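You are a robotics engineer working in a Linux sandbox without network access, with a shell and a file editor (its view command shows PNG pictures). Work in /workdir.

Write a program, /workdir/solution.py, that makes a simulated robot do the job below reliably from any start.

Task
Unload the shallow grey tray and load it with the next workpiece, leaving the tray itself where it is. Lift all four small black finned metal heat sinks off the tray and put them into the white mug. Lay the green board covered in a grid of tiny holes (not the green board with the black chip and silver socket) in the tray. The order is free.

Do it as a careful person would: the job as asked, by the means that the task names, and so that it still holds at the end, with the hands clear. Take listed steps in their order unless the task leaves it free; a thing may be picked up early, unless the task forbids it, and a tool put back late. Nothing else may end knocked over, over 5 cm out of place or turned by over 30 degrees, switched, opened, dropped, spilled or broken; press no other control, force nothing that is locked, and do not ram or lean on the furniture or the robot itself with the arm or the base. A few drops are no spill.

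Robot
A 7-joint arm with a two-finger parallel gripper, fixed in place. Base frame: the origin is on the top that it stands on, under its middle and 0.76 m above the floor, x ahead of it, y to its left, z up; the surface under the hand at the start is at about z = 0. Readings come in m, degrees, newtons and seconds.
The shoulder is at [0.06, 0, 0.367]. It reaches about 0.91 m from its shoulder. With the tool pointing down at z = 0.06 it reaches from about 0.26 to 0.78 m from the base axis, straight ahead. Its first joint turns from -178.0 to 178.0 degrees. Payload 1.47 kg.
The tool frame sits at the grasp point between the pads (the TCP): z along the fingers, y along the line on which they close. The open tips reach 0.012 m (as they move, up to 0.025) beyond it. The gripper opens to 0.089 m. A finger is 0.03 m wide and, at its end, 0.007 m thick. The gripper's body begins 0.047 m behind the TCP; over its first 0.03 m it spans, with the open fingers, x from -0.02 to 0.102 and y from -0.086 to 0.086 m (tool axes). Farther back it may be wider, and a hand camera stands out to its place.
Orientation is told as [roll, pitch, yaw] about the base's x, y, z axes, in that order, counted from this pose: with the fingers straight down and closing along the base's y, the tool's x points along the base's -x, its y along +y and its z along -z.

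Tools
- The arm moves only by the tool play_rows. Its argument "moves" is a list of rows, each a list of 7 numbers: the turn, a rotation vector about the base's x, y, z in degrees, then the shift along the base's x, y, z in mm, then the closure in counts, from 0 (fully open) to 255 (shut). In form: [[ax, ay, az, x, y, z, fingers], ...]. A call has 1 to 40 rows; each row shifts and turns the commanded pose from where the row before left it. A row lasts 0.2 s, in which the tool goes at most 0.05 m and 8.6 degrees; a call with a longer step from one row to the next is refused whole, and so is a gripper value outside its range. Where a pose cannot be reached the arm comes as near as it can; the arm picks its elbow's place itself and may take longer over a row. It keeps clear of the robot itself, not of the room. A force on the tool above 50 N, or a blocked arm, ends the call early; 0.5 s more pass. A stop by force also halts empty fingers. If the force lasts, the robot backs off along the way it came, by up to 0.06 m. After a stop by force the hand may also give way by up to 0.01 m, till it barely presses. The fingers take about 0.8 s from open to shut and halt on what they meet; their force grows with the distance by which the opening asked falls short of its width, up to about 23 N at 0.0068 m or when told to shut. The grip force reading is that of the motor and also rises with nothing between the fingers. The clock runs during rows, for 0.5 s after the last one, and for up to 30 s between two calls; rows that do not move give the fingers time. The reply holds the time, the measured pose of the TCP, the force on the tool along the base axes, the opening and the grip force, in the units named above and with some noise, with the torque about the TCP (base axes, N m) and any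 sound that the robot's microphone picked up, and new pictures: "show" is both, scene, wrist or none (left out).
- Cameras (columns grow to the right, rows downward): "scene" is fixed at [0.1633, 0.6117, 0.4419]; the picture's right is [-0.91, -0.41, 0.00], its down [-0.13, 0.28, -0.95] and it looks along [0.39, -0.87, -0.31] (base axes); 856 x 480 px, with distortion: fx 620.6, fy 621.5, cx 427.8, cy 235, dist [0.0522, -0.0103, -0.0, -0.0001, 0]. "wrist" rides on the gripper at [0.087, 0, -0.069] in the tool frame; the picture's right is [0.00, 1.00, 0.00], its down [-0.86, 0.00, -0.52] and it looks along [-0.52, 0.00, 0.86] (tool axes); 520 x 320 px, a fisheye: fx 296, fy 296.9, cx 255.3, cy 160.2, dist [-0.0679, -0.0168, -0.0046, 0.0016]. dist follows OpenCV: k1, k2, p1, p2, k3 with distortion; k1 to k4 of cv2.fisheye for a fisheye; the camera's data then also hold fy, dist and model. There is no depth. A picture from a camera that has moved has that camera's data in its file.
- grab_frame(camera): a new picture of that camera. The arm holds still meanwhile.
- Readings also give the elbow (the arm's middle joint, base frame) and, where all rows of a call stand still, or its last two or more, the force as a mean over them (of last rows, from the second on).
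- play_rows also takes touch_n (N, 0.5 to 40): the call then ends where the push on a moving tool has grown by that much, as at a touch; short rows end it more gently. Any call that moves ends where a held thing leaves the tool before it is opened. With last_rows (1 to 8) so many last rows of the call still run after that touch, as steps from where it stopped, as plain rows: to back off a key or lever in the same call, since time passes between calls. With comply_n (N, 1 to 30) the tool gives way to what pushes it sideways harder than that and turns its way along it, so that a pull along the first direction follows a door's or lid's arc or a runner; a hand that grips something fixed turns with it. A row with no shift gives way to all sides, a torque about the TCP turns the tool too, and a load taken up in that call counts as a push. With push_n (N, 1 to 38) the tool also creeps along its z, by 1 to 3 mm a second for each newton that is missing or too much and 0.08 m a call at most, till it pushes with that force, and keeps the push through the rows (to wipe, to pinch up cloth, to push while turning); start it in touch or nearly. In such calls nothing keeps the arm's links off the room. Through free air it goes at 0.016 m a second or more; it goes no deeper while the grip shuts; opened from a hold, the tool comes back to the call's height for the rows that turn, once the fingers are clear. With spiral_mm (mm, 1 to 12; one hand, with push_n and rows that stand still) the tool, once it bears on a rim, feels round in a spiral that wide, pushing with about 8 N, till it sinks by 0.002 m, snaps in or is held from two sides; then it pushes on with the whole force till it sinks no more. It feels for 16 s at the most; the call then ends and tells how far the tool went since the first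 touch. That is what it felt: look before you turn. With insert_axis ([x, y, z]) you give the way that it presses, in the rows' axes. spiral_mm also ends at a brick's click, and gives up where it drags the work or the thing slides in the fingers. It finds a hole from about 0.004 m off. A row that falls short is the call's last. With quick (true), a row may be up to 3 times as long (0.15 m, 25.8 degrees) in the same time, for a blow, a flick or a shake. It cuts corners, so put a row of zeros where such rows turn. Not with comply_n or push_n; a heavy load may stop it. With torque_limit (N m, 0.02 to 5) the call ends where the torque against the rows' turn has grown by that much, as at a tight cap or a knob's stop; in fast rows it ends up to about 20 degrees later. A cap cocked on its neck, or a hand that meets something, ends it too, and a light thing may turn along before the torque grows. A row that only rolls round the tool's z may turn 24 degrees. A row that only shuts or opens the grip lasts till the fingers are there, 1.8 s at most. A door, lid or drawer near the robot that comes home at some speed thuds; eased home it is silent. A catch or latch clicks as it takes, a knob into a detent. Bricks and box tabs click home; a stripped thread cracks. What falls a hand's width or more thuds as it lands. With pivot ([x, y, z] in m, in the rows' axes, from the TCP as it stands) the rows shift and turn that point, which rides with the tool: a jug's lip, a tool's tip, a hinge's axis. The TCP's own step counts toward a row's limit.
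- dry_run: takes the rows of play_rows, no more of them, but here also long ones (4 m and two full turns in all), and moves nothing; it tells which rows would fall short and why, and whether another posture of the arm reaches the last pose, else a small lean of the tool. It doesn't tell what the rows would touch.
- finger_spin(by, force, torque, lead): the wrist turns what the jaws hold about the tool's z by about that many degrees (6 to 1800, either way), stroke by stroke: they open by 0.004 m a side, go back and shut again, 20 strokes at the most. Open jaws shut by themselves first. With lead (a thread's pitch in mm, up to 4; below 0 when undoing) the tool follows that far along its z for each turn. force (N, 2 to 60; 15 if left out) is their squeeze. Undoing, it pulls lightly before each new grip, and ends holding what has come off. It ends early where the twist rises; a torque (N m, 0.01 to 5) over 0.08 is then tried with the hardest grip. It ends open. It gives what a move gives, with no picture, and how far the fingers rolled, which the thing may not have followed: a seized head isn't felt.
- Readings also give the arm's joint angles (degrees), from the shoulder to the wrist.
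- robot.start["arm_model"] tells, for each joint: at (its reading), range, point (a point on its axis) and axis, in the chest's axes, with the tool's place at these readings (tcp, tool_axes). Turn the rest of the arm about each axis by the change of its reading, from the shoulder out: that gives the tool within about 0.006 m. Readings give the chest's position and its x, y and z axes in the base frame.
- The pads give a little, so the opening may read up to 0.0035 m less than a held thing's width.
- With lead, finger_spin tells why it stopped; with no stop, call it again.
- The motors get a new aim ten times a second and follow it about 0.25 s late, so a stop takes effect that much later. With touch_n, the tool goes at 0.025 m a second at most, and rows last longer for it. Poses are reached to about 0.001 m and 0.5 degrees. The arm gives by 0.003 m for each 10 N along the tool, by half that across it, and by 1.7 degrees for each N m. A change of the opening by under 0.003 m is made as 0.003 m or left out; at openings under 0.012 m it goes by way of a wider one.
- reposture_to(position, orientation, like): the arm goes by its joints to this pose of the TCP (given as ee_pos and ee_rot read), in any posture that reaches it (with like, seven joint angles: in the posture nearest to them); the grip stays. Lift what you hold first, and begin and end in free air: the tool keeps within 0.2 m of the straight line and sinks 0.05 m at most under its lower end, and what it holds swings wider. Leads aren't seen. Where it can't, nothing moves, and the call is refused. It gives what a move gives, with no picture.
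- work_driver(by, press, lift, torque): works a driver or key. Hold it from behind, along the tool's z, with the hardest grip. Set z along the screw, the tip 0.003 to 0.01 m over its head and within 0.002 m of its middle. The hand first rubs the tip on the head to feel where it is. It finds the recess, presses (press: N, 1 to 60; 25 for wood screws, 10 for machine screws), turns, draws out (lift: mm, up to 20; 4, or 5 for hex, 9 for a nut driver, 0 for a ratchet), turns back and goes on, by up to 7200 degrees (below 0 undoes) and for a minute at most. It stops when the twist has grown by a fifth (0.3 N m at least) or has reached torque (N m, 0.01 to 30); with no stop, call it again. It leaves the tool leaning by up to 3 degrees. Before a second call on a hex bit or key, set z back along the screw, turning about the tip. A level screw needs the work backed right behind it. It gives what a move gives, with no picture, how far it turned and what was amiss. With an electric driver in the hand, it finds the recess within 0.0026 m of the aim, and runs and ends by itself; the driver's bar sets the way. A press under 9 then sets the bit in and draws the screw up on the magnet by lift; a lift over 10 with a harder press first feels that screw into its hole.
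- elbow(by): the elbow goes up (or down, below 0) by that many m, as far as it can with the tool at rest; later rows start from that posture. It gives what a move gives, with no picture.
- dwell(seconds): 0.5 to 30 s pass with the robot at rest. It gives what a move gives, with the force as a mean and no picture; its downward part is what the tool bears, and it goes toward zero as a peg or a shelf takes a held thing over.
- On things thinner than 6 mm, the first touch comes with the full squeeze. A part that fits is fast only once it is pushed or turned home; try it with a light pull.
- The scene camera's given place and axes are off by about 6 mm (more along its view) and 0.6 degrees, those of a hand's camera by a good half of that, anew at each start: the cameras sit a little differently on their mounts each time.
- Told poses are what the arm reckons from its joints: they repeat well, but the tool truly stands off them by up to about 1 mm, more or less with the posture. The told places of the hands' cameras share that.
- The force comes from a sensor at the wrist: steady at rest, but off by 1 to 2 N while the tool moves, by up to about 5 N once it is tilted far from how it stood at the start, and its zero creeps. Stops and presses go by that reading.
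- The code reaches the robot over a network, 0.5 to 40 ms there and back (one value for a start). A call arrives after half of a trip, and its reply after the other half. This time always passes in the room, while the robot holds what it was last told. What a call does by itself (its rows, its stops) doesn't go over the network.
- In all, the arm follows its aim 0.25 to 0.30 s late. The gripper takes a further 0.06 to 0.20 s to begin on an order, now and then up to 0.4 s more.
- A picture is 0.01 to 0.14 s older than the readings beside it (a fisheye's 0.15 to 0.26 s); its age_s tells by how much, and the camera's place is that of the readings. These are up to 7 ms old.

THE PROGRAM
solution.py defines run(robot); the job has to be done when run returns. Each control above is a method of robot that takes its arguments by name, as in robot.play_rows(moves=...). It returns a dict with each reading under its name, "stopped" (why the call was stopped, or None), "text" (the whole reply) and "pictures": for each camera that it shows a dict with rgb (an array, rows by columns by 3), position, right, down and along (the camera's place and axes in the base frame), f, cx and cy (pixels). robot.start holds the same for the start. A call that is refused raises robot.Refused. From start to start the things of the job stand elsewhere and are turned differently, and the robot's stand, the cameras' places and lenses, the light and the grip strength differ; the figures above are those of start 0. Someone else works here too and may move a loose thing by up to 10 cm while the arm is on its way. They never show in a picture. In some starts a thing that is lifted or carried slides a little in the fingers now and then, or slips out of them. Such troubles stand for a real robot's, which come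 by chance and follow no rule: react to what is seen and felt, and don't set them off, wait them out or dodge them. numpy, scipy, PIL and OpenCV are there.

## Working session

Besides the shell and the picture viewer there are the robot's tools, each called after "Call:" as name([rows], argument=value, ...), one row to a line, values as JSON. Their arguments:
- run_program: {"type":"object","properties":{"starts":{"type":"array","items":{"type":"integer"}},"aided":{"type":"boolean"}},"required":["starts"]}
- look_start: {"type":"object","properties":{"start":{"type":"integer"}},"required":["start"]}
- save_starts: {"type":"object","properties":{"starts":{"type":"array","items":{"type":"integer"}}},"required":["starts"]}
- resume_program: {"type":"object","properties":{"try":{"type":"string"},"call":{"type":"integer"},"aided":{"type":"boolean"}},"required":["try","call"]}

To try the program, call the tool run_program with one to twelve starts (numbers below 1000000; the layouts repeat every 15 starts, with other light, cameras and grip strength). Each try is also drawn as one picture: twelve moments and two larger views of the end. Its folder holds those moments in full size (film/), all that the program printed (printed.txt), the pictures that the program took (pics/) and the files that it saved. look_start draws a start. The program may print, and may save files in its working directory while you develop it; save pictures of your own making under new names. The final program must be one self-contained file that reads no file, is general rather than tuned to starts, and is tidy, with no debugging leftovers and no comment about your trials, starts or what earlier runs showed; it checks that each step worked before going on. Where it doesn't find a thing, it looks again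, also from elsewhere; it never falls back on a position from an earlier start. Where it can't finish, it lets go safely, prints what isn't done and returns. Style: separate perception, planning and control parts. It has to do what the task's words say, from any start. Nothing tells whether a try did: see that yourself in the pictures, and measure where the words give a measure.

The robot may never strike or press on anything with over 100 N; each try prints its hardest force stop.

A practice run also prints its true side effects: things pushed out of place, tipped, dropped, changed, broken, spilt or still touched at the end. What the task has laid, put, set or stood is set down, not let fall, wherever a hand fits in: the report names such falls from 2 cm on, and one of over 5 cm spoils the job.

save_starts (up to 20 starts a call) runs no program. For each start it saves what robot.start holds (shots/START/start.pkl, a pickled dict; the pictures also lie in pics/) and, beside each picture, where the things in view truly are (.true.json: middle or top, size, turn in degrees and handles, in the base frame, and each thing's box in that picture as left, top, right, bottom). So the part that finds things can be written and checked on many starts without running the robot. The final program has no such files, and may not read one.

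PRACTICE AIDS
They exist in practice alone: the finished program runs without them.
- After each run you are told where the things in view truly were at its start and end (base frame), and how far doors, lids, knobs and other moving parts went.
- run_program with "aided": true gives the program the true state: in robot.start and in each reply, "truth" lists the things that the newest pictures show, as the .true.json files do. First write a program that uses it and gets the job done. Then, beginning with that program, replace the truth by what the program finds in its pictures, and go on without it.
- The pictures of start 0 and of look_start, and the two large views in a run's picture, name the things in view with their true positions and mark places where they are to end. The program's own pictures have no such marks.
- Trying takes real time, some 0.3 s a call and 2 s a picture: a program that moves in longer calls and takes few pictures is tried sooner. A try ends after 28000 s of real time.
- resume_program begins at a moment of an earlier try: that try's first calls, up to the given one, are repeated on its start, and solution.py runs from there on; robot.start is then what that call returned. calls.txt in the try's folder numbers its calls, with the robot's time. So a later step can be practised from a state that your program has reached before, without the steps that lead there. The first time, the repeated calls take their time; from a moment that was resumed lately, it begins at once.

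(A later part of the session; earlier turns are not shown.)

View /tmp/sc0.png

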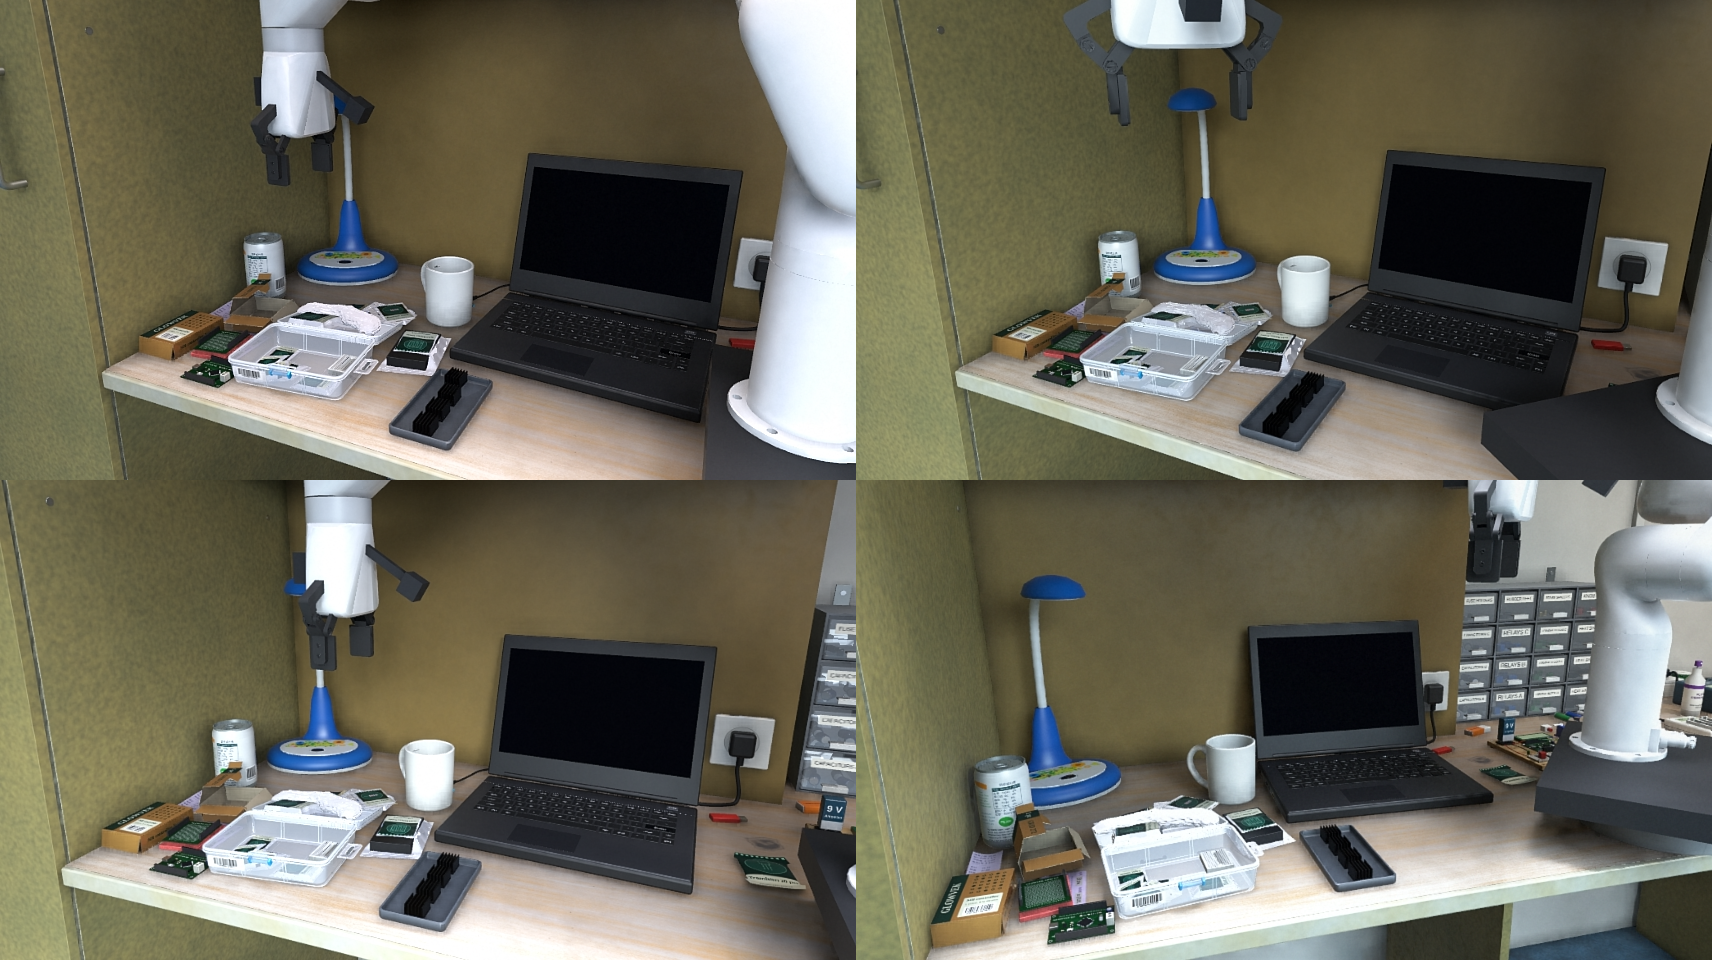

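View /tmp/sc4.png

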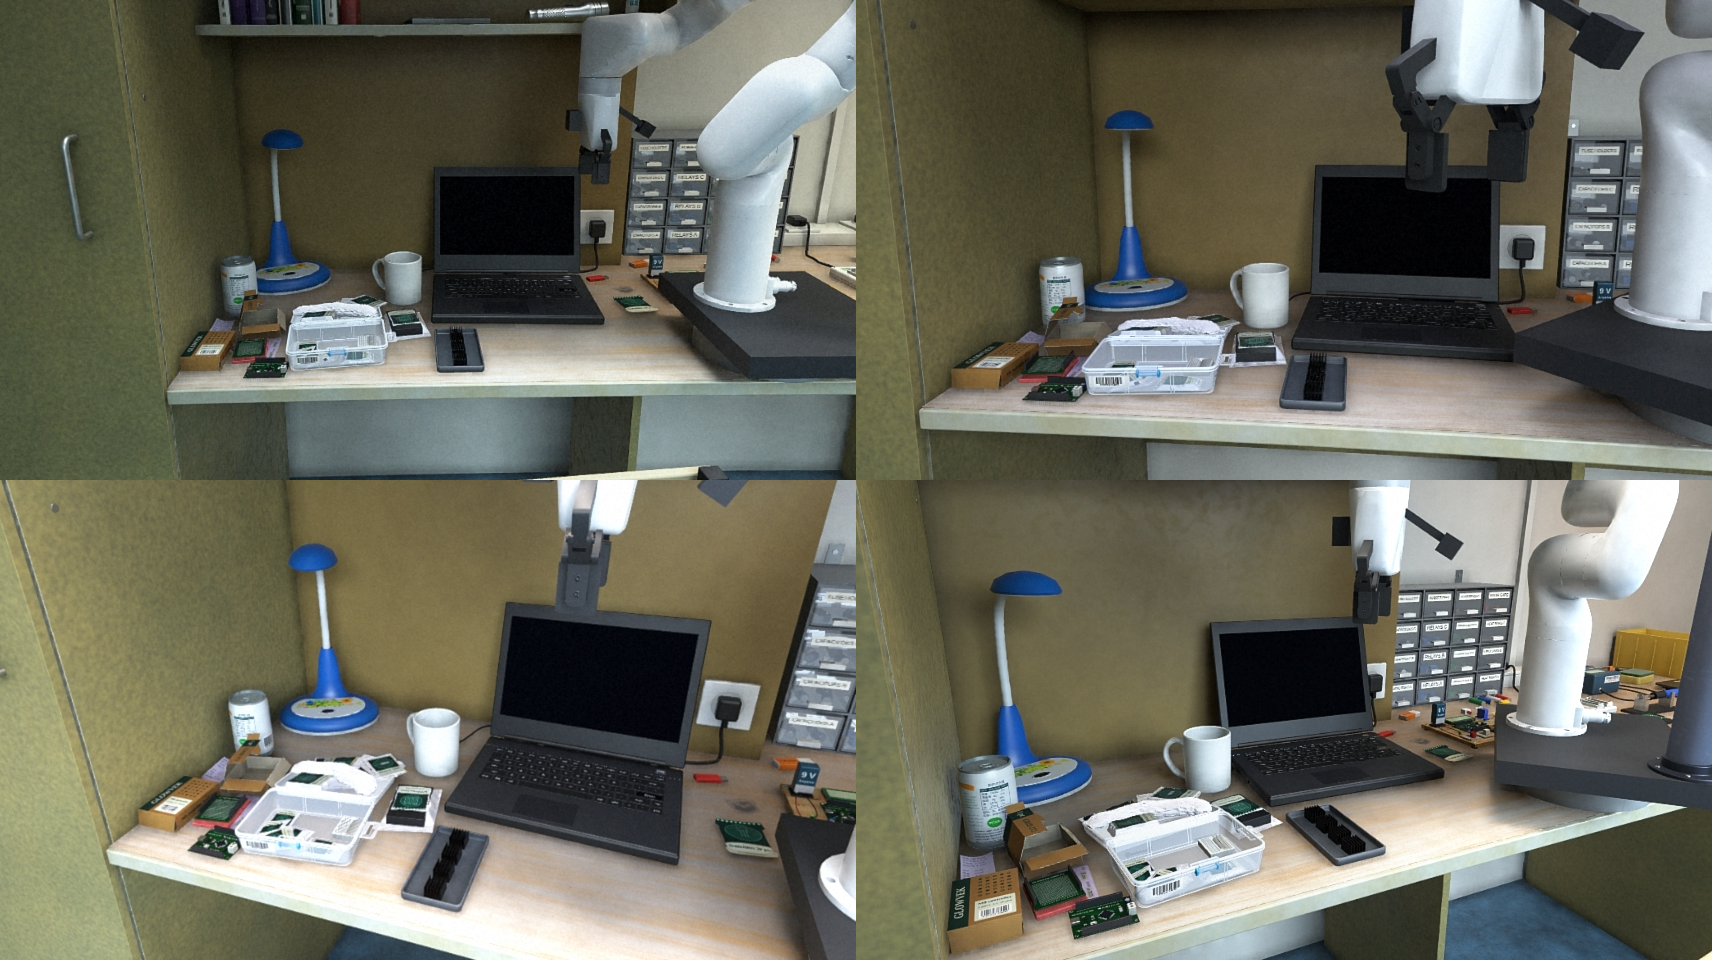

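View /tmp/wr.png

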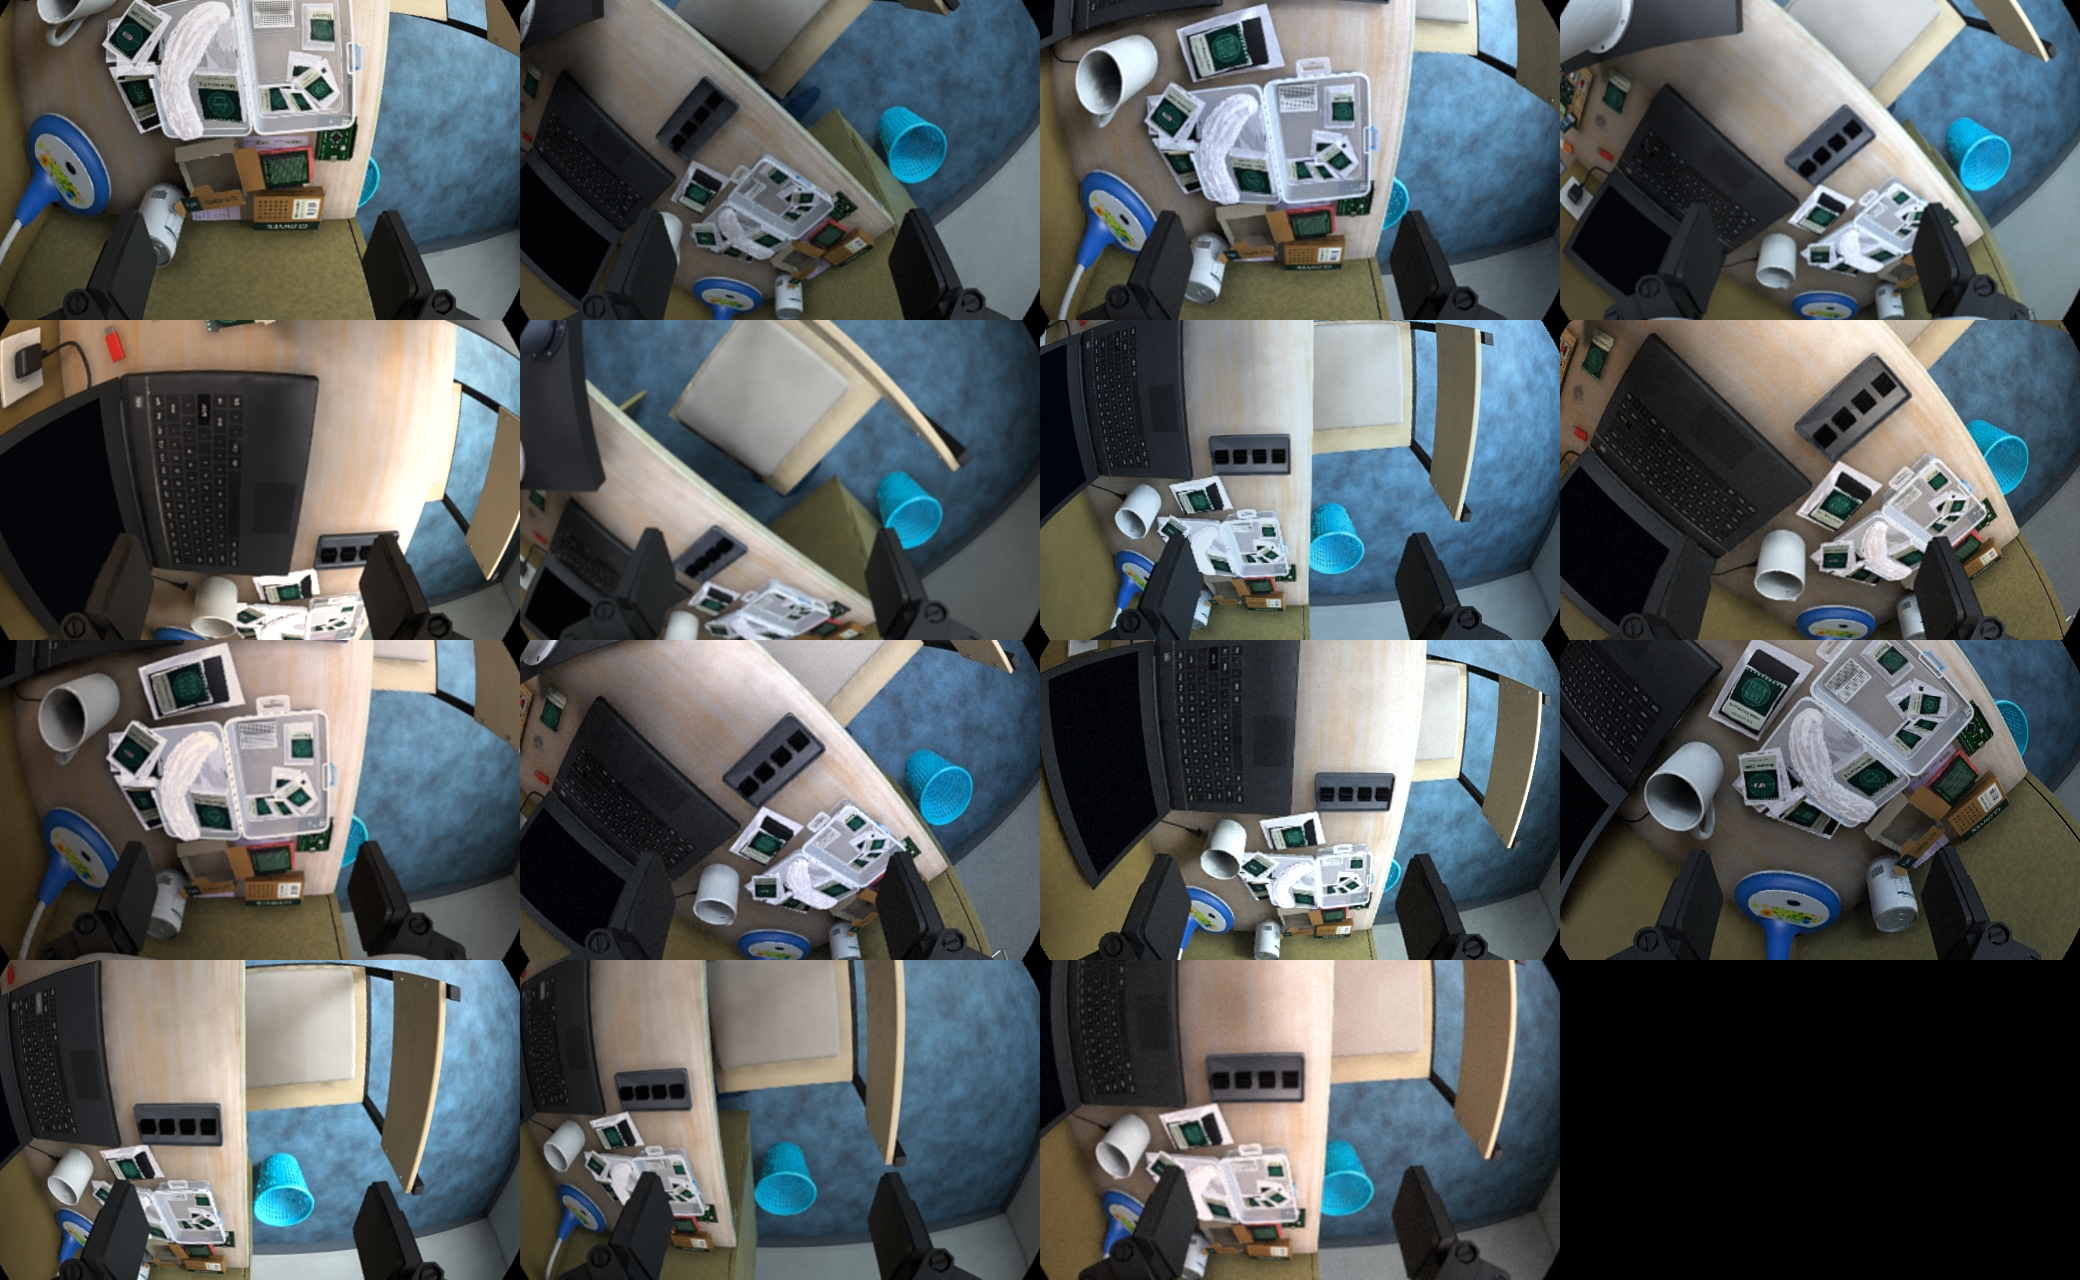

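```bash
cd /workdir; cat > /tmp/crop.py <<'E'
import pickle, json, numpy as np, cv2
out=[]
for s in (0,3,7,10,12,5):
    d=pickle.load(open(f'shots/{s}/start.pkl','rb'))
    t=[t for t in json.load(open(f'shots/{s}/pics/000_scene.true.json'))['things'] if 'perfor' in t['name']][0]
    b=t['box'];cx=(b[0]+b[2])//2;cy=(b[1]+b[3])//2
    im=cv2.copyMakeBorder(d['pictures']['scene']['rgb'],100,100,100,100,0)
    out.append(cv2.resize(im[cy+100-55:cy+100+55,cx+100-70:cx+100+70],None,fx=4.5,fy=4.5,interpolation=cv2.INTER_CUBIC))
cv2.imwrite('/tmp/c.png',np.vstack([np.hstack(out[:3]),np.hstack(out[3:])])[...,::-1])
E
python3 /tmp/crop.py
```

```text
(no output)
```

View /tmp/c.png

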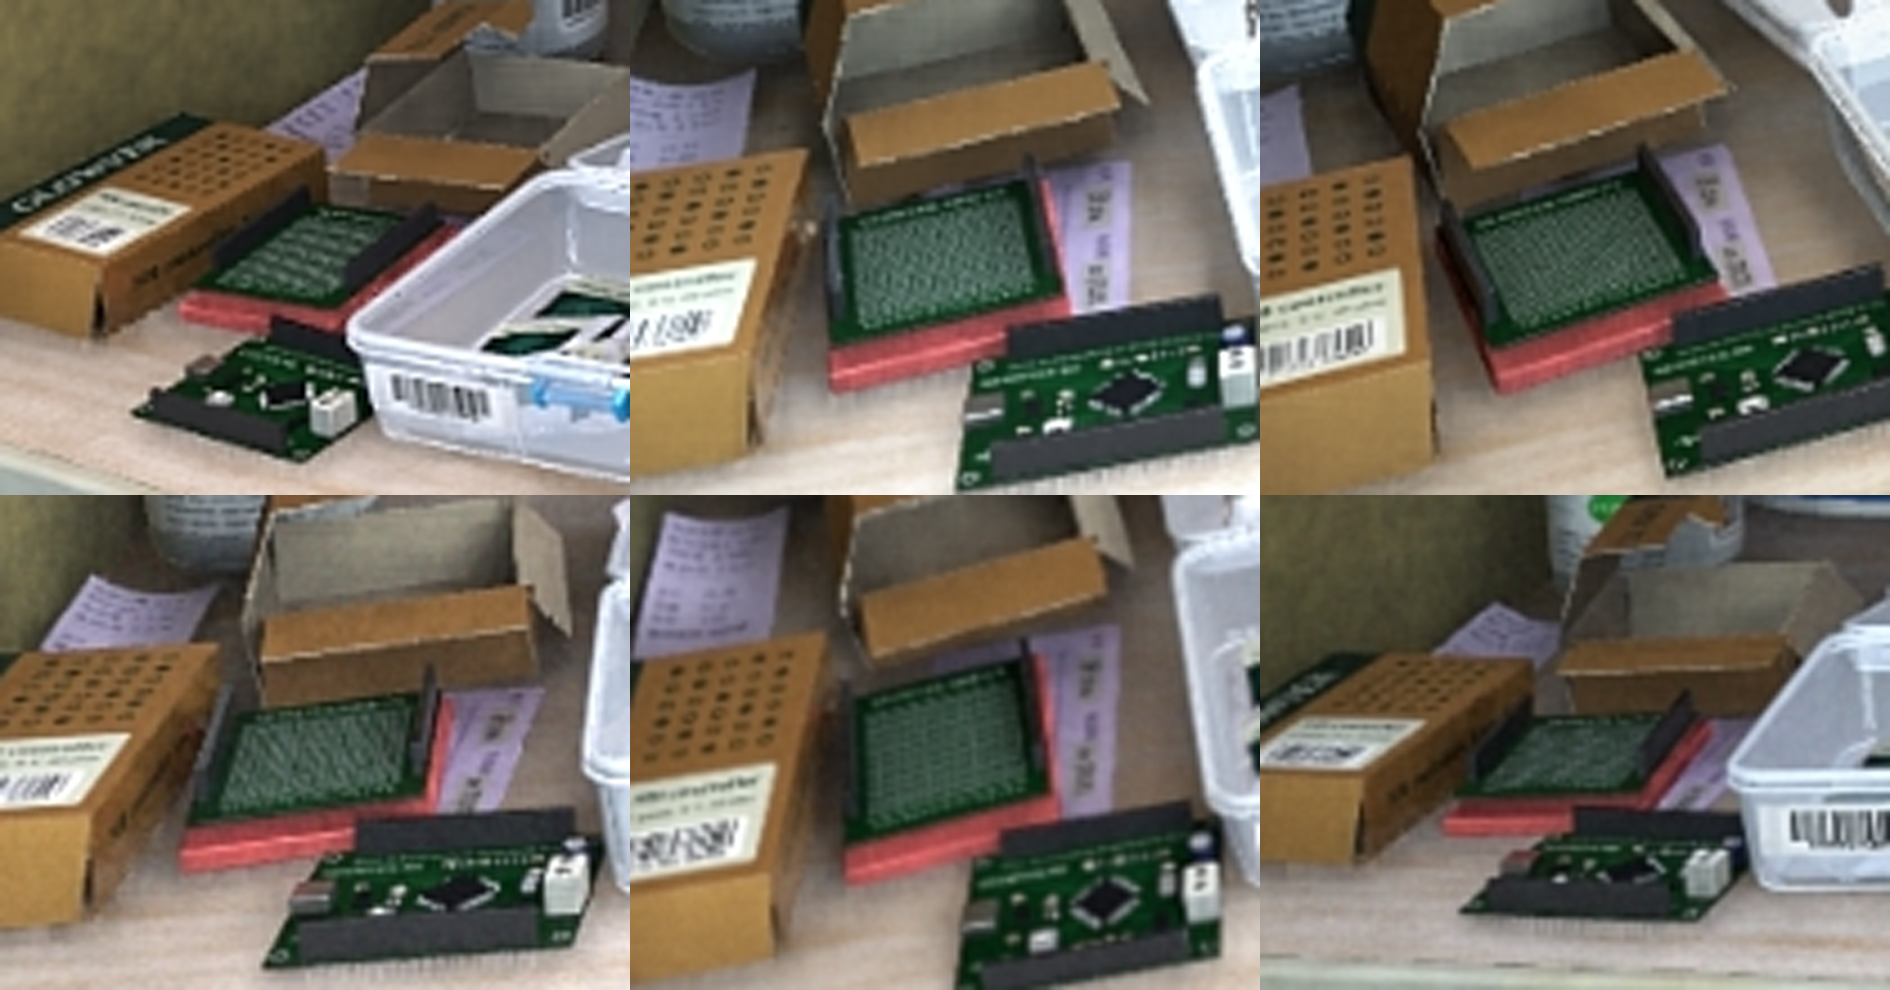

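Call:
save_starts(starts=[15,16,17,18,19,20,21,22,23,24,25,26,27,28,29,30,31,32,33,34])

```text
shots/15: start.pkl, pics/000_scene.true.json, pics/000_wrist.true.json
shots/16: start.pkl, pics/000_scene.true.json, pics/000_wrist.true.json
shots/17: start.pkl, pics/000_scene.true.json, pics/000_wrist.true.json
shots/18: start.pkl, pics/000_scene.true.json, pics/000_wrist.true.json
shots/19: start.pkl, pics/000_scene.true.json, pics/000_wrist.true.json
shots/20: start.pkl, pics/000_scene.true.json, pics/000_wrist.true.json
shots/21: start.pkl, pics/000_scene.true.json, pics/000_wrist.true.json
shots/22: start.pkl, pics/000_scene.true.json, pics/000_wrist.true.json
shots/23: start.pkl, pics/000_scene.true.json, pics/000_wrist.true.json
shots/24: start.pkl, pics/000_scene.true.json, pics/000_wrist.true.json
shots/25: start.pkl, pics/000_scene.true.json, pics/000_wrist.true.json
shots/26: start.pkl, pics/000_scene.true.json, pics/000_wrist.true.json
shots/27: start.pkl, pics/000_scene.true.json, pics/000_wrist.true.json
shots/28: start.pkl, pics/000_scene.true.json, pics/000_wrist.true.json
shots/29: start.pkl, pics/000_scene.true.json, pics/000_wrist.true.json
shots/30: start.pkl, pics/000_scene.true.json, pics/000_wrist.true.json
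shots/31: start.pkl, pics/000_scene.true.json, pics/000_wrist.true.json
shots/32: start.pkl, pics/000_scene.true.json, pics/000_wrist.true.json
shots/33: start.pkl, pics/000_scene.true.json, pics/000_wrist.true.json
shots/34: start.pkl, pics/000_scene.true.json, pics/000_wrist.true.json
```

```bash
cd /workdir; cat > /tmp/summ2.py <<'E'
import pickle, json, numpy as np, cv2
sc=[]
for s in range(15,35):
    d=pickle.load(open(f'shots/{s}/start.pkl','rb'))
    T={}
    for c in ('scene','wrist'):
        for t in json.load(open(f'shots/{s}/pics/000_{c}.true.json'))['things']:
            T.setdefault(t['name'],set()).add(tuple(t.get('centre',t.get('top')))+(t.get('yaw'),))
    w=d['pictures']['wrist'];p=d['pictures']['scene']
    print(s,d['ee_pos'],p['position'],p['f'],p['rgb'].shape,w['f'],w['cx'],w['cy'],w['dist'],w['position']-np.array(d['ee_pos']),w['along'])
    print('    ',T['mug'],T['perforated prototyping board'],sorted(T['heat sink'])[0])
    sc.append(cv2.resize(p['rgb'],None,fx=.5,fy=.5,interpolation=cv2.INTER_AREA))
cv2.imwrite('/tmp/c.png',np.vstack([np.hstack(sc[i:i+4]) for i in range(0,20,4)])[...,::-1])
E
python3 /tmp/summ2.py
```

```text
15 [0.6624, -0.0585, 0.2779] [0.2267 0.6345 0.4521] 615.7 (480, 856, 3) 296.0 255.3 160.2 [-0.0679 -0.0168 -0.0046  0.0016] [-0.0866 -0.0005  0.0696] [ 0.5164 -0.001  -0.8564]
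     {(0.546, -0.269, 0.048, -30.0)} {(0.797, -0.02, 0.013, -171.0)} (0.43, -0.028, 0.012, 180.0)
16 [0.3035, 0.3723, 0.3446] [-0.4244  0.9547  0.6377] 646.5 (480, 856, 3) 296.0 255.3 160.2 [-0.0679 -0.0168 -0.0046  0.0016] [-0.0868 -0.0009  0.0693] [ 0.5181  0.     -0.8554]
     {(0.611, 0.231, 0.048, 15.0)} {(0.613, 0.585, 0.013, -126.0)} (0.309, 0.37, 0.012, -135.0)
17 [0.2765, -0.1624, 0.3464] [0.8499 0.6677 0.3602] 621.8 (480, 856, 3) 296.0 255.3 160.2 [-0.0679 -0.0168 -0.0046  0.0016] [-0.0864 -0.0004  0.0695] [ 0.5169 -0.001  -0.8561]
     {(0.645, -0.269, 0.048, -30.0)} {(0.897, -0.021, 0.013, -172.0)} (0.53, -0.063, 0.012, 180.0)
18 [0.3991, 0.3544, 0.3878] [-0.3367  0.4416  0.3699] 646.5 (480, 856, 3) 296.0 255.3 160.2 [-0.0679 -0.0168 -0.0046  0.0016] [-0.0857  0.0004  0.0697] [ 5.171e-01  6.000e-04 -8.560e-01]
     {(0.611, 0.231, 0.048, 15.0)} {(0.613, 0.585, 0.013, -126.0)} (0.309, 0.37, 0.012, -135.0)
19 [0.4626, -0.0214, 0.3625] [0.6902 1.0458 0.4158] 646.5 (480, 856, 3) 296.0 255.3 160.2 [-0.0679 -0.0168 -0.0046  0.0016] [-0.0864  0.0008  0.0695] [ 0.5184  0.001  -0.8552]
     {(0.645, -0.269, 0.048, -30.0)} {(0.897, -0.021, 0.013, -172.0)} (0.53, -0.063, 0.012, 180.0)
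20 [0.1939, 0.4565, 0.3402] [-0.2262  1.2197  0.634 ] 646.5 (480, 856, 3) 296.0 255.3 160.2 [-0.0679 -0.0168 -0.0046  0.0016] [-0.0866 -0.0005  0.0695] [ 5.167e-01  1.000e-04 -8.562e-01]
     {(0.611, 0.231, 0.048, 15.0)} {(0.613, 0.585, 0.013, -126.0)} (0.309, 0.37, 0.012, -135.0)
21 [0.391, 0.0275, 0.4146] [0.5786 0.7015 0.3691] 639.4 (480, 856, 3) 296.0 255.3 160.2 [-0.0679 -0.0168 -0.0046  0.0016] [-0.0872  0.0004  0.0693] [ 5.182e-01 -2.000e-04 -8.553e-01]
     {(0.646, -0.269, 0.048, -30.0)} {(0.897, -0.02, 0.013, -171.0)} (0.53, -0.063, 0.012, -180.0)
22 [0.3733, 0.1192, 0.355] [0.3967 1.0797 0.5362] 494.9 (480, 856, 3) 296.0 255.3 160.2 [-0.0679 -0.0168 -0.0046  0.0016] [-0.086  -0.0006  0.0694] [ 0.5197  0.0032 -0.8543]
     {(0.611, 0.231, 0.048, 15.0)} {(0.613, 0.585, 0.013, -126.0)} (0.309, 0.37, 0.012, -135.0)
23 [0.3652, 0.1432, 0.4158] [0.4107 0.7004 0.3947] 646.5 (480, 856, 3) 296.0 255.3 160.2 [-0.0679 -0.0168 -0.0046  0.0016] [-0.0863 -0.0003  0.0692] [ 5.189e-01  2.000e-04 -8.548e-01]
     {(0.646, -0.269, 0.048, -30.0)} {(0.897, -0.02, 0.013, -171.0)} (0.53, -0.063, 0.012, -180.0)
24 [0.4097, 0.3425, 0.3411] [0.0424 1.0097 0.3519] 640.6 (480, 856, 3) 296.0 255.3 160.2 [-0.0679 -0.0168 -0.0046  0.0016] [-0.0871 -0.0002  0.0699] [ 5.176e-01  2.000e-04 -8.556e-01]
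     {(0.611, 0.231, 0.048, 15.0)} {(0.613, 0.585, 0.013, -126.0)} (0.309, 0.37, 0.012, -135.0)
25 [0.2752, -0.1645, 0.4047] [0.5544 0.661  0.5176] 604.8 (480, 856, 3) 296.0 255.3 160.2 [-0.0679 -0.0168 -0.0046  0.0016] [-0.0867  0.0006  0.0694] [ 0.5185 -0.     -0.8551]
     {(0.645, -0.269, 0.048, -30.0)} {(0.897, -0.021, 0.013, -172.0)} (0.53, -0.063, 0.012, 180.0)
26 [0.0617, 0.4813, 0.3915] [0.2991 1.172  0.4829] 575.5 (480, 856, 3) 296.0 255.3 160.2 [-0.0679 -0.0168 -0.0046  0.0016] [-8.63e-02 -1.00e-04  6.93e-02] [ 0.5185  0.0019 -0.8551]
     {(0.611, 0.231, 0.048, 15.0)} {(0.613, 0.585, 0.013, -126.0)} (0.309, 0.37, 0.012, -135.0)
27 [0.4307, -0.1696, 0.3846] [0.2633 0.6045 0.4611] 615.4 (480, 856, 3) 296.0 255.3 160.2 [-0.0679 -0.0168 -0.0046  0.0016] [-0.0866  0.0004  0.0695] [ 0.5161  0.0015 -0.8565]
     {(0.646, -0.269, 0.048, -30.0)} {(0.897, -0.02, 0.013, -171.0)} (0.53, -0.063, 0.012, -180.0)
28 [0.3895, 0.2793, 0.3781] [1.1264 0.9732 0.6317] 646.5 (480, 856, 3) 296.0 255.3 160.2 [-0.0679 -0.0168 -0.0046  0.0016] [-0.0871 -0.0004  0.0697] [ 5.181e-01 -2.000e-04 -8.553e-01]
     {(0.646, -0.269, 0.048, -30.0)} {(0.897, -0.02, 0.013, -171.0)} (0.53, -0.063, 0.012, -180.0)
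29 [0.3889, 0.1537, 0.312] [0.9618 0.6326 0.4391] 582.9 (480, 856, 3) 296.0 255.3 160.2 [-0.0679 -0.0168 -0.0046  0.0016] [-0.0866  0.0006  0.0697] [ 0.5181  0.0009 -0.8553]
     {(0.645, -0.269, 0.048, -30.0)} {(0.897, -0.021, 0.013, -172.0)} (0.53, -0.063, 0.012, 180.0)
30 [0.4608, 0.0425, 0.3413] [0.045  0.5711 0.3386] 646.5 (480, 856, 3) 296.0 255.3 160.2 [-0.0679 -0.0168 -0.0046  0.0016] [-0.0881 -0.0004  0.0688] [ 0.5159 -0.0014 -0.8566]
     {(0.545, -0.269, 0.048, -30.0)} {(0.797, -0.021, 0.013, -172.0)} (0.43, -0.028, 0.012, 180.0)
31 [0.3844, 0.3707, 0.4026] [0.0991 0.9884 0.5242] 572.8 (480, 856, 3) 296.0 255.3 160.2 [-0.0679 -0.0168 -0.0046  0.0016] [-0.087  -0.0006  0.0695] [ 5.173e-01  2.000e-04 -8.558e-01]
     {(0.611, 0.231, 0.048, 15.0)} {(0.613, 0.585, 0.013, -126.0)} (0.309, 0.37, 0.012, -135.0)
32 [0.376, 0.1231, 0.3953] [1.1416 0.8708 0.6362] 646.5 (480, 856, 3) 296.0 255.3 160.2 [-0.0679 -0.0168 -0.0046  0.0016] [-0.0873  0.0002  0.0695] [ 5.168e-01 -6.000e-04 -8.562e-01]
     {(0.645, -0.269, 0.048, -30.0)} {(0.897, -0.021, 0.013, -172.0)} (0.53, -0.063, 0.012, 180.0)
33 [0.1731, 0.3698, 0.3383] [-0.2027  1.2891  0.4163] 646.5 (480, 856, 3) 296.0 255.3 160.2 [-0.0679 -0.0168 -0.0046  0.0016] [-0.085  -0.0005  0.0673] [ 5.177e-01  4.000e-04 -8.555e-01]
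     {(0.611, 0.231, 0.048, 15.0)} {(0.613, 0.585, 0.013, -126.0)} (0.309, 0.37, 0.012, -135.0)
34 [0.4573, -0.0729, 0.4068] [0.8569 0.646  0.4386] 587.6 (480, 856, 3) 296.0 255.3 160.2 [-0.0679 -0.0168 -0.0046  0.0016] [-0.0868 -0.0008  0.0692] [ 0.518  -0.0009 -0.8553]
     {(0.645, -0.269, 0.048, -30.0)} {(0.897, -0.021, 0.013, -172.0)} (0.53, -0.063, 0.012, 180.0)
```

View /tmp/c.png

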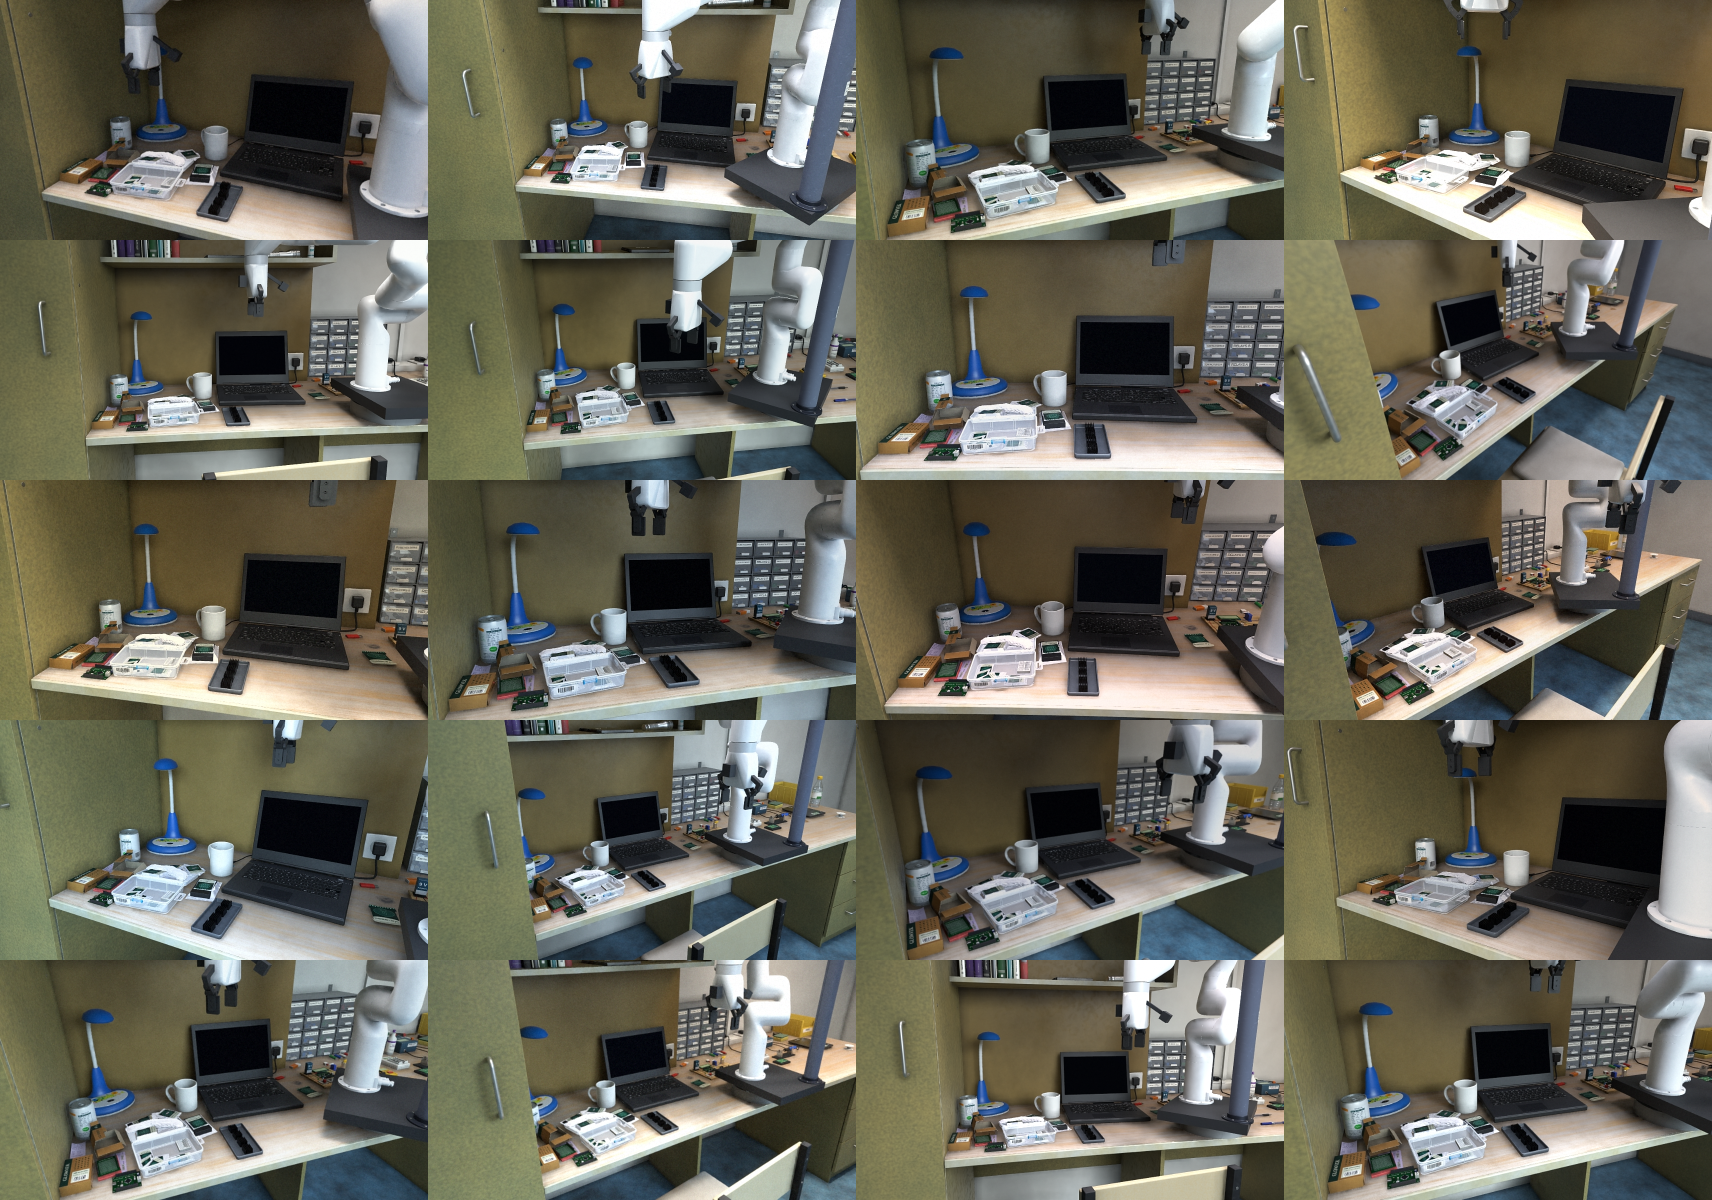

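```bash
mkdir -p /workdir/dev; cd /workdir; cat > dev/explib.py <<'E'
import numpy as np, pickle, time
from scipy.spatial.transform import Rotation as Rot
R0=np.diag([-1.,1,-1])
def rot_of(r): return Rot.from_euler('xyz',r['ee_rot'],degrees=True).as_matrix()@R0
def tool(yaw,tilt=0,az=0):
    a=np.radians(az)
    return Rot.from_rotvec(np.radians(tilt)*np.array([np.sin(a),-np.cos(a),0])).as_matrix()@Rot.from_euler('z',yaw,degrees=True).as_matrix()@R0
class A:
    def __init__(s,robot):
        s.r=robot; s.last=robot.start; s.g=0; s.log=[]
    @property
    def p(s): return np.array(s.last['ee_pos'])
    @property
    def R(s): return rot_of(s.last)
    def rows(s,p,R,step=40,turn=8):
        d=(np.array(p)-s.p)*1000; w=np.degrees(Rot.from_matrix(R@s.R.T).as_rotvec())
        n=int(max(1,np.ceil(np.linalg.norm(d)/step),np.ceil(np.linalg.norm(w)/turn)))
        return [[*map(float,w/n),*map(float,d/n),s.g]]*n
    def go(s,p,R=None,step=40,**k):
        R=s.R if R is None else R
        rows=s.rows(p,R,step)
        for i in range(0,len(rows),40):
            s.last=s.r.play_rows(moves=rows[i:i+40],**k)
            if s.last['stopped']: break
        print('go',np.round(p,4),'err',np.round((s.p-p)*1000,1),np.round(np.degrees(Rot.from_matrix(R@s.R.T).magnitude()),2),s.last['stopped'],s.last['joint angles'],s.last['wrist_force'],s.last['opening'])
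        return s.last
    def spin(s,deg):
        n=int(np.ceil(abs(deg)/8))
        s.last=s.r.play_rows(moves=[[0,0,deg/n,0,0,0,s.g]]*n)
        print('spin',s.last['ee_pos'],s.last['ee_rot'],s.last['joint angles'],s.last['stopped'])
    def grip(s,g):
        s.g=g; s.last=s.r.play_rows(moves=[[0,0,0,0,0,0,g]]); print('grip',g,s.last['opening'],s.last['grip_force'])
    def shot(s,tag,cam='wrist'):
        r=s.r.grab_frame(camera=cam)
        s.log.append(dict(tag=tag,cam=cam,pic=r['pictures'][cam],state={k:v for k,v in s.last.items() if k!='pictures'},truth=r.get('truth')))
        return r
    def save(s): pickle.dump(s.log,open('log.pkl','wb'))
E
cat dev/explib.py > solution.py; cat >> solution.py <<'E'
def run(robot):
    a=A(robot)
    print(robot.start.keys())
    a.go([0.55,0.0,0.25])
    print(a.last['text'])
    a.spin(135); a.spin(135)
    r=a.shot('t'); print(r.keys()); print(r['text'])
    a.go([0.53,-0.03,0.15],tool(270)); a.shot('tray')
    a.go([0.53,-0.01,0.08],tool(270)); a.shot('tray')
    for g in (30,60,90,120,150,180,210,240,255):
        a.grip(g)
        if g in (60,120,180,255): a.shot('grip%d'%g); a.shot('grip%d'%g,'scene')
    a.grip(0)
    a.go([0.53,-0.01,0.17],tool(270))
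    a.go([0.63,-0.22,0.17],tool(270)); a.shot('mug')
    a.go([0.63,-0.26,0.15],tool(270)); a.shot('mug')
    a.go([0.63,-0.05,0.17],tool(270))
    a.go([0.70,-0.02,0.17],tool(180))
    a.go([0.80,-0.02,0.17],tool(180,35)); a.shot('board')
    a.go([0.84,-0.02,0.10],tool(180,35)); a.shot('board'); a.shot('board','scene')
    for x,z,t in ((0.87,0.025,30),(0.875,0.025,30),(0.88,0.025,30),(0.88,0.025,35),(0.885,0.025,35),(0.89,0.025,40),(0.895,0.025,45)):
        r=robot.dry_run(moves=a.rows([x,-0.02,z],tool(180,t),20)); print(x,z,t,r)
    a.go([0.86,-0.02,0.07],tool(180,35)); a.shot('board')
    a.go([0.83,0.04,0.08],tool(180,35)); a.shot('board')
    a.go([0.83,-0.08,0.10],tool(180,35)); a.shot('board')
    a.go([0.80,-0.02,0.10],tool(180,45)); a.shot('board')
    a.go([0.76,-0.02,0.15],tool(180,25)); a.shot('board')
    a.save()
E
```

```text
(no output)
```

Call:
run_program(starts=[2], aided=true)

```text
start 2: the program ran to its end; ended at 43 s after 55 calls; force stops 0; side effects: none; picture: runs/003_start2/film.png
truly, at the start (base frame, m): heat sink middle [0.53, 0.043, 0.012], turned -180.0 degrees; mug middle [0.646, -0.269, 0.048], turned -30.0 degrees; heat sink middle [0.53, 0.008, 0.012], turned -180.0 degrees; heat sink middle [0.53, -0.028, 0.012], turned -180.0 degrees; heat sink middle [0.53, -0.063, 0.012], turned -180.0 degrees; perforated prototyping board middle [0.897, -0.02, 0.013], turned -171.0 degrees; grey battery tray top [0.53, -0.01, 0.003], turned -90.0 degrees; blue case latch middle [0.735, 0.051, 0.036], turned to 24.0 degrees (shut 0.0, open 168.0); white mini breadboard middle [0.693, -0.042, 0.006], turned -177.0 degrees; jumper wire bag middle [0.756, -0.098, 0.023], turned -173.0 degrees; clear parts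 case middle [0.733, -0.014, 0.019], turned -173.0 degrees; micro servo bag middle [0.787, -0.103, 0.032], turned -91.0 degrees; buzzer bag middle [0.706, 0.011, 0.006], turned -87.0 degrees; usb lead bag middle [0.762, -0.127, 0.027], turned -173.0 degrees; battery holder bag middle [0.626, -0.125, 0.008], turned 13.0 degrees; parts case lid middle [0.756, -0.13, 0.015], turned to 191.4 degrees (shut 0.0, open 194.0)
truly, at the end (base frame, m): heat sink middle [0.53, 0.043, 0.012], turned -180.0 degrees; mug middle [0.646, -0.269, 0.048], turned -30.0 degrees; heat sink middle [0.53, 0.008, 0.012], turned -180.0 degrees; heat sink middle [0.53, -0.028, 0.012], turned -180.0 degrees; heat sink middle [0.53, -0.063, 0.012], turned -180.0 degrees; perforated prototyping board middle [0.897, -0.02, 0.013], turned -171.0 degrees; grey battery tray top [0.53, -0.01, 0.003], turned -90.0 degrees; blue case latch middle [0.735, 0.051, 0.036], turned to 24.0 degrees (shut 0.0, open 168.0); clear parts case middle [0.733, -0.014, 0.019], turned -173.0 degrees; micro servo bag middle [0.787, -0.103, 0.032], turned -91.0 degrees; tilt sensor bag middle [0.759, -0.004, 0.004], turned 86.0 degrees; push button bag middle [0.782, 0.018, 0.006], turned -51.0 degrees; jumper wire bag middle [0.756, -0.098, 0.023], turned -173.0 degrees; temperature sensor bag middle [0.801, -0.008, 0.006], turned 32.0 degrees; light sensor bag middle [0.8, -0.035, 0.004], turned 6.0 degrees; buzzer bag middle [0.706, 0.011, 0.006], turned -87.0 degrees
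truly, parts that move: blue case latch turns from 0 (shut) to 168 (open) degrees: 24 at the start, 24 to 24 on the way, 24 at the end; parts case lid turns from 0 (shut) to 194 (open) degrees: 191.4 at the start, 191.4 to 191.4 on the way, 191.4 at the end
 sink', 'centre': [0.53, -0.028, 0.012], 'size': [0.023, 0.025, 0.016], 'yaw': -180.0, 'tilt': 0, 'foot_top_z': [0.004, 0.02]}, {'name': 'heat sink', 'centre': [0.53, -0.063, 0.012], 'size': [0.023, 0.025, 0.016], 'yaw': -180.0, 'tilt': 0, 'foot_top_z': [0.004, 0.02]}, {'name': 'perforated prototyping board', 'centre': [0.897, -0.02, 0.013], 'size': [0.054, 0.064, 0.013], 'yaw': -171.0, 'tilt': 0, 'foot_top_z': [0.007, 0.02]}, {'name': 'grey battery tray', 'top': [0.53, -0.01, 0.003], 'size': [0.136, 0.068], 'yaw': -90.0}, {'name': 'temperature sensor bag', 'centre': [0.801, -0.008, 0.006], 'size': [0.053, 0.032, 0.003], 'yaw': 32.0, 'tilt': 5, 'foot_top_z': [0.002, 0.009]}, {'name': 'light sensor bag', 'centre': [0.8, -0.035, 0.004], 'size': [0.04, 0.043, 0.003], 'yaw': 6.0, 'tilt': 0, 'foot_top_z': [0.002, 0.005]}, {'name': 'lilac locker card', 'centre': [0.88, -0.034, 0.0], 'size': [0.086, 0.054, 0.001], 'yaw': 91.0, 'tilt': 0, 'foot_top_z': [0.0, 0.001]}, {'name': 'pink foam pad', 'centre': [0.897, -0.021, 0.004], 'size': [0.056, 0.076, 0.006], 'yaw': -173.0, 'tilt': 0, 'foot_top_z': [0.001, 0.007]}, {'name': 'push button bag', 'centre': [0.782, 0.018, 0.006], 'size': [0.052, 0.058, 0.004], 'yaw': -51.0, 'tilt': 5, 'foot_top_z': [0.001, 0.011]}, {'name': 'green controller board', 'centre': [0.854, 0.045, 0.006], 'size': [0.067, 0.053, 0.013], 'yaw': -180.0, 'tilt': 0, 'foot_top_z': [0.0, 0.013]}, {'name': 'micro servo bag', 'centre': [0.787, -0.103, 0.032], 'size': [0.063, 0.067, 0.013], 'yaw': -91.0, 'tilt': 11,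 'foot_top_z': [0.018, 0.045]}, {'name': 'tilt sensor bag', 'centre': [0.759, -0.004, 0.004], 'size': [0.041, 0.038, 0.003], 'yaw': 86.0, 'tilt': 0, 'foot_top_z': [0.002, 0.005]}, {'name': 'clear parts case', 'centre': [0.733, -0.014, 0.019], 'size': [0.187, 0.117, 0.038], 'yaw': -173.0, 'tilt': 0, 'foot_top_z': [0.0, 0.038]}], 'pictures': {}}
go [ 0.86 -0.02  0.07] err [1.1 0.2 2.5] 0.47 None [6.7, 72.9, -11.5, 59.9, 31.2, 13.8, -21.3] [0.1, -0.4, 1.0] 0.0888
go [0.83 0.04 0.08] err [-2.6 -1.1 -4.4] 0.56 None [14.1, 65.6, -12.5, 73.9, 32.3, 8.1, -18.5] [-0.4, -0.6, -0.6] 0.0888
go [ 0.83 -0.08  0.1 ] err [-0.1  1.5 -1.2] 0.29 None [0.1, 62.5, -6.2, 73.6, 34.6, 11.0, -33.0] [-0.4, 0.0, -0.6] 0.0888
go [ 0.8  -0.02  0.1 ] err [ 0.1 -1.3  0.6] 0.23 None [-7.3, 58.6, 14.6, 89.3, 36.4, -15.6, -44.1] [-0.5, -0.7, -0.8] 0.0888
go [ 0.76 -0.02  0.15] err [-0.8  0.6  0.8] 0.34 None [16.5, 45.9, -20.2, 92.9, 35.5, 20.8, -25.4] [-0.3, -0.2, -0.4] 0.0888
```

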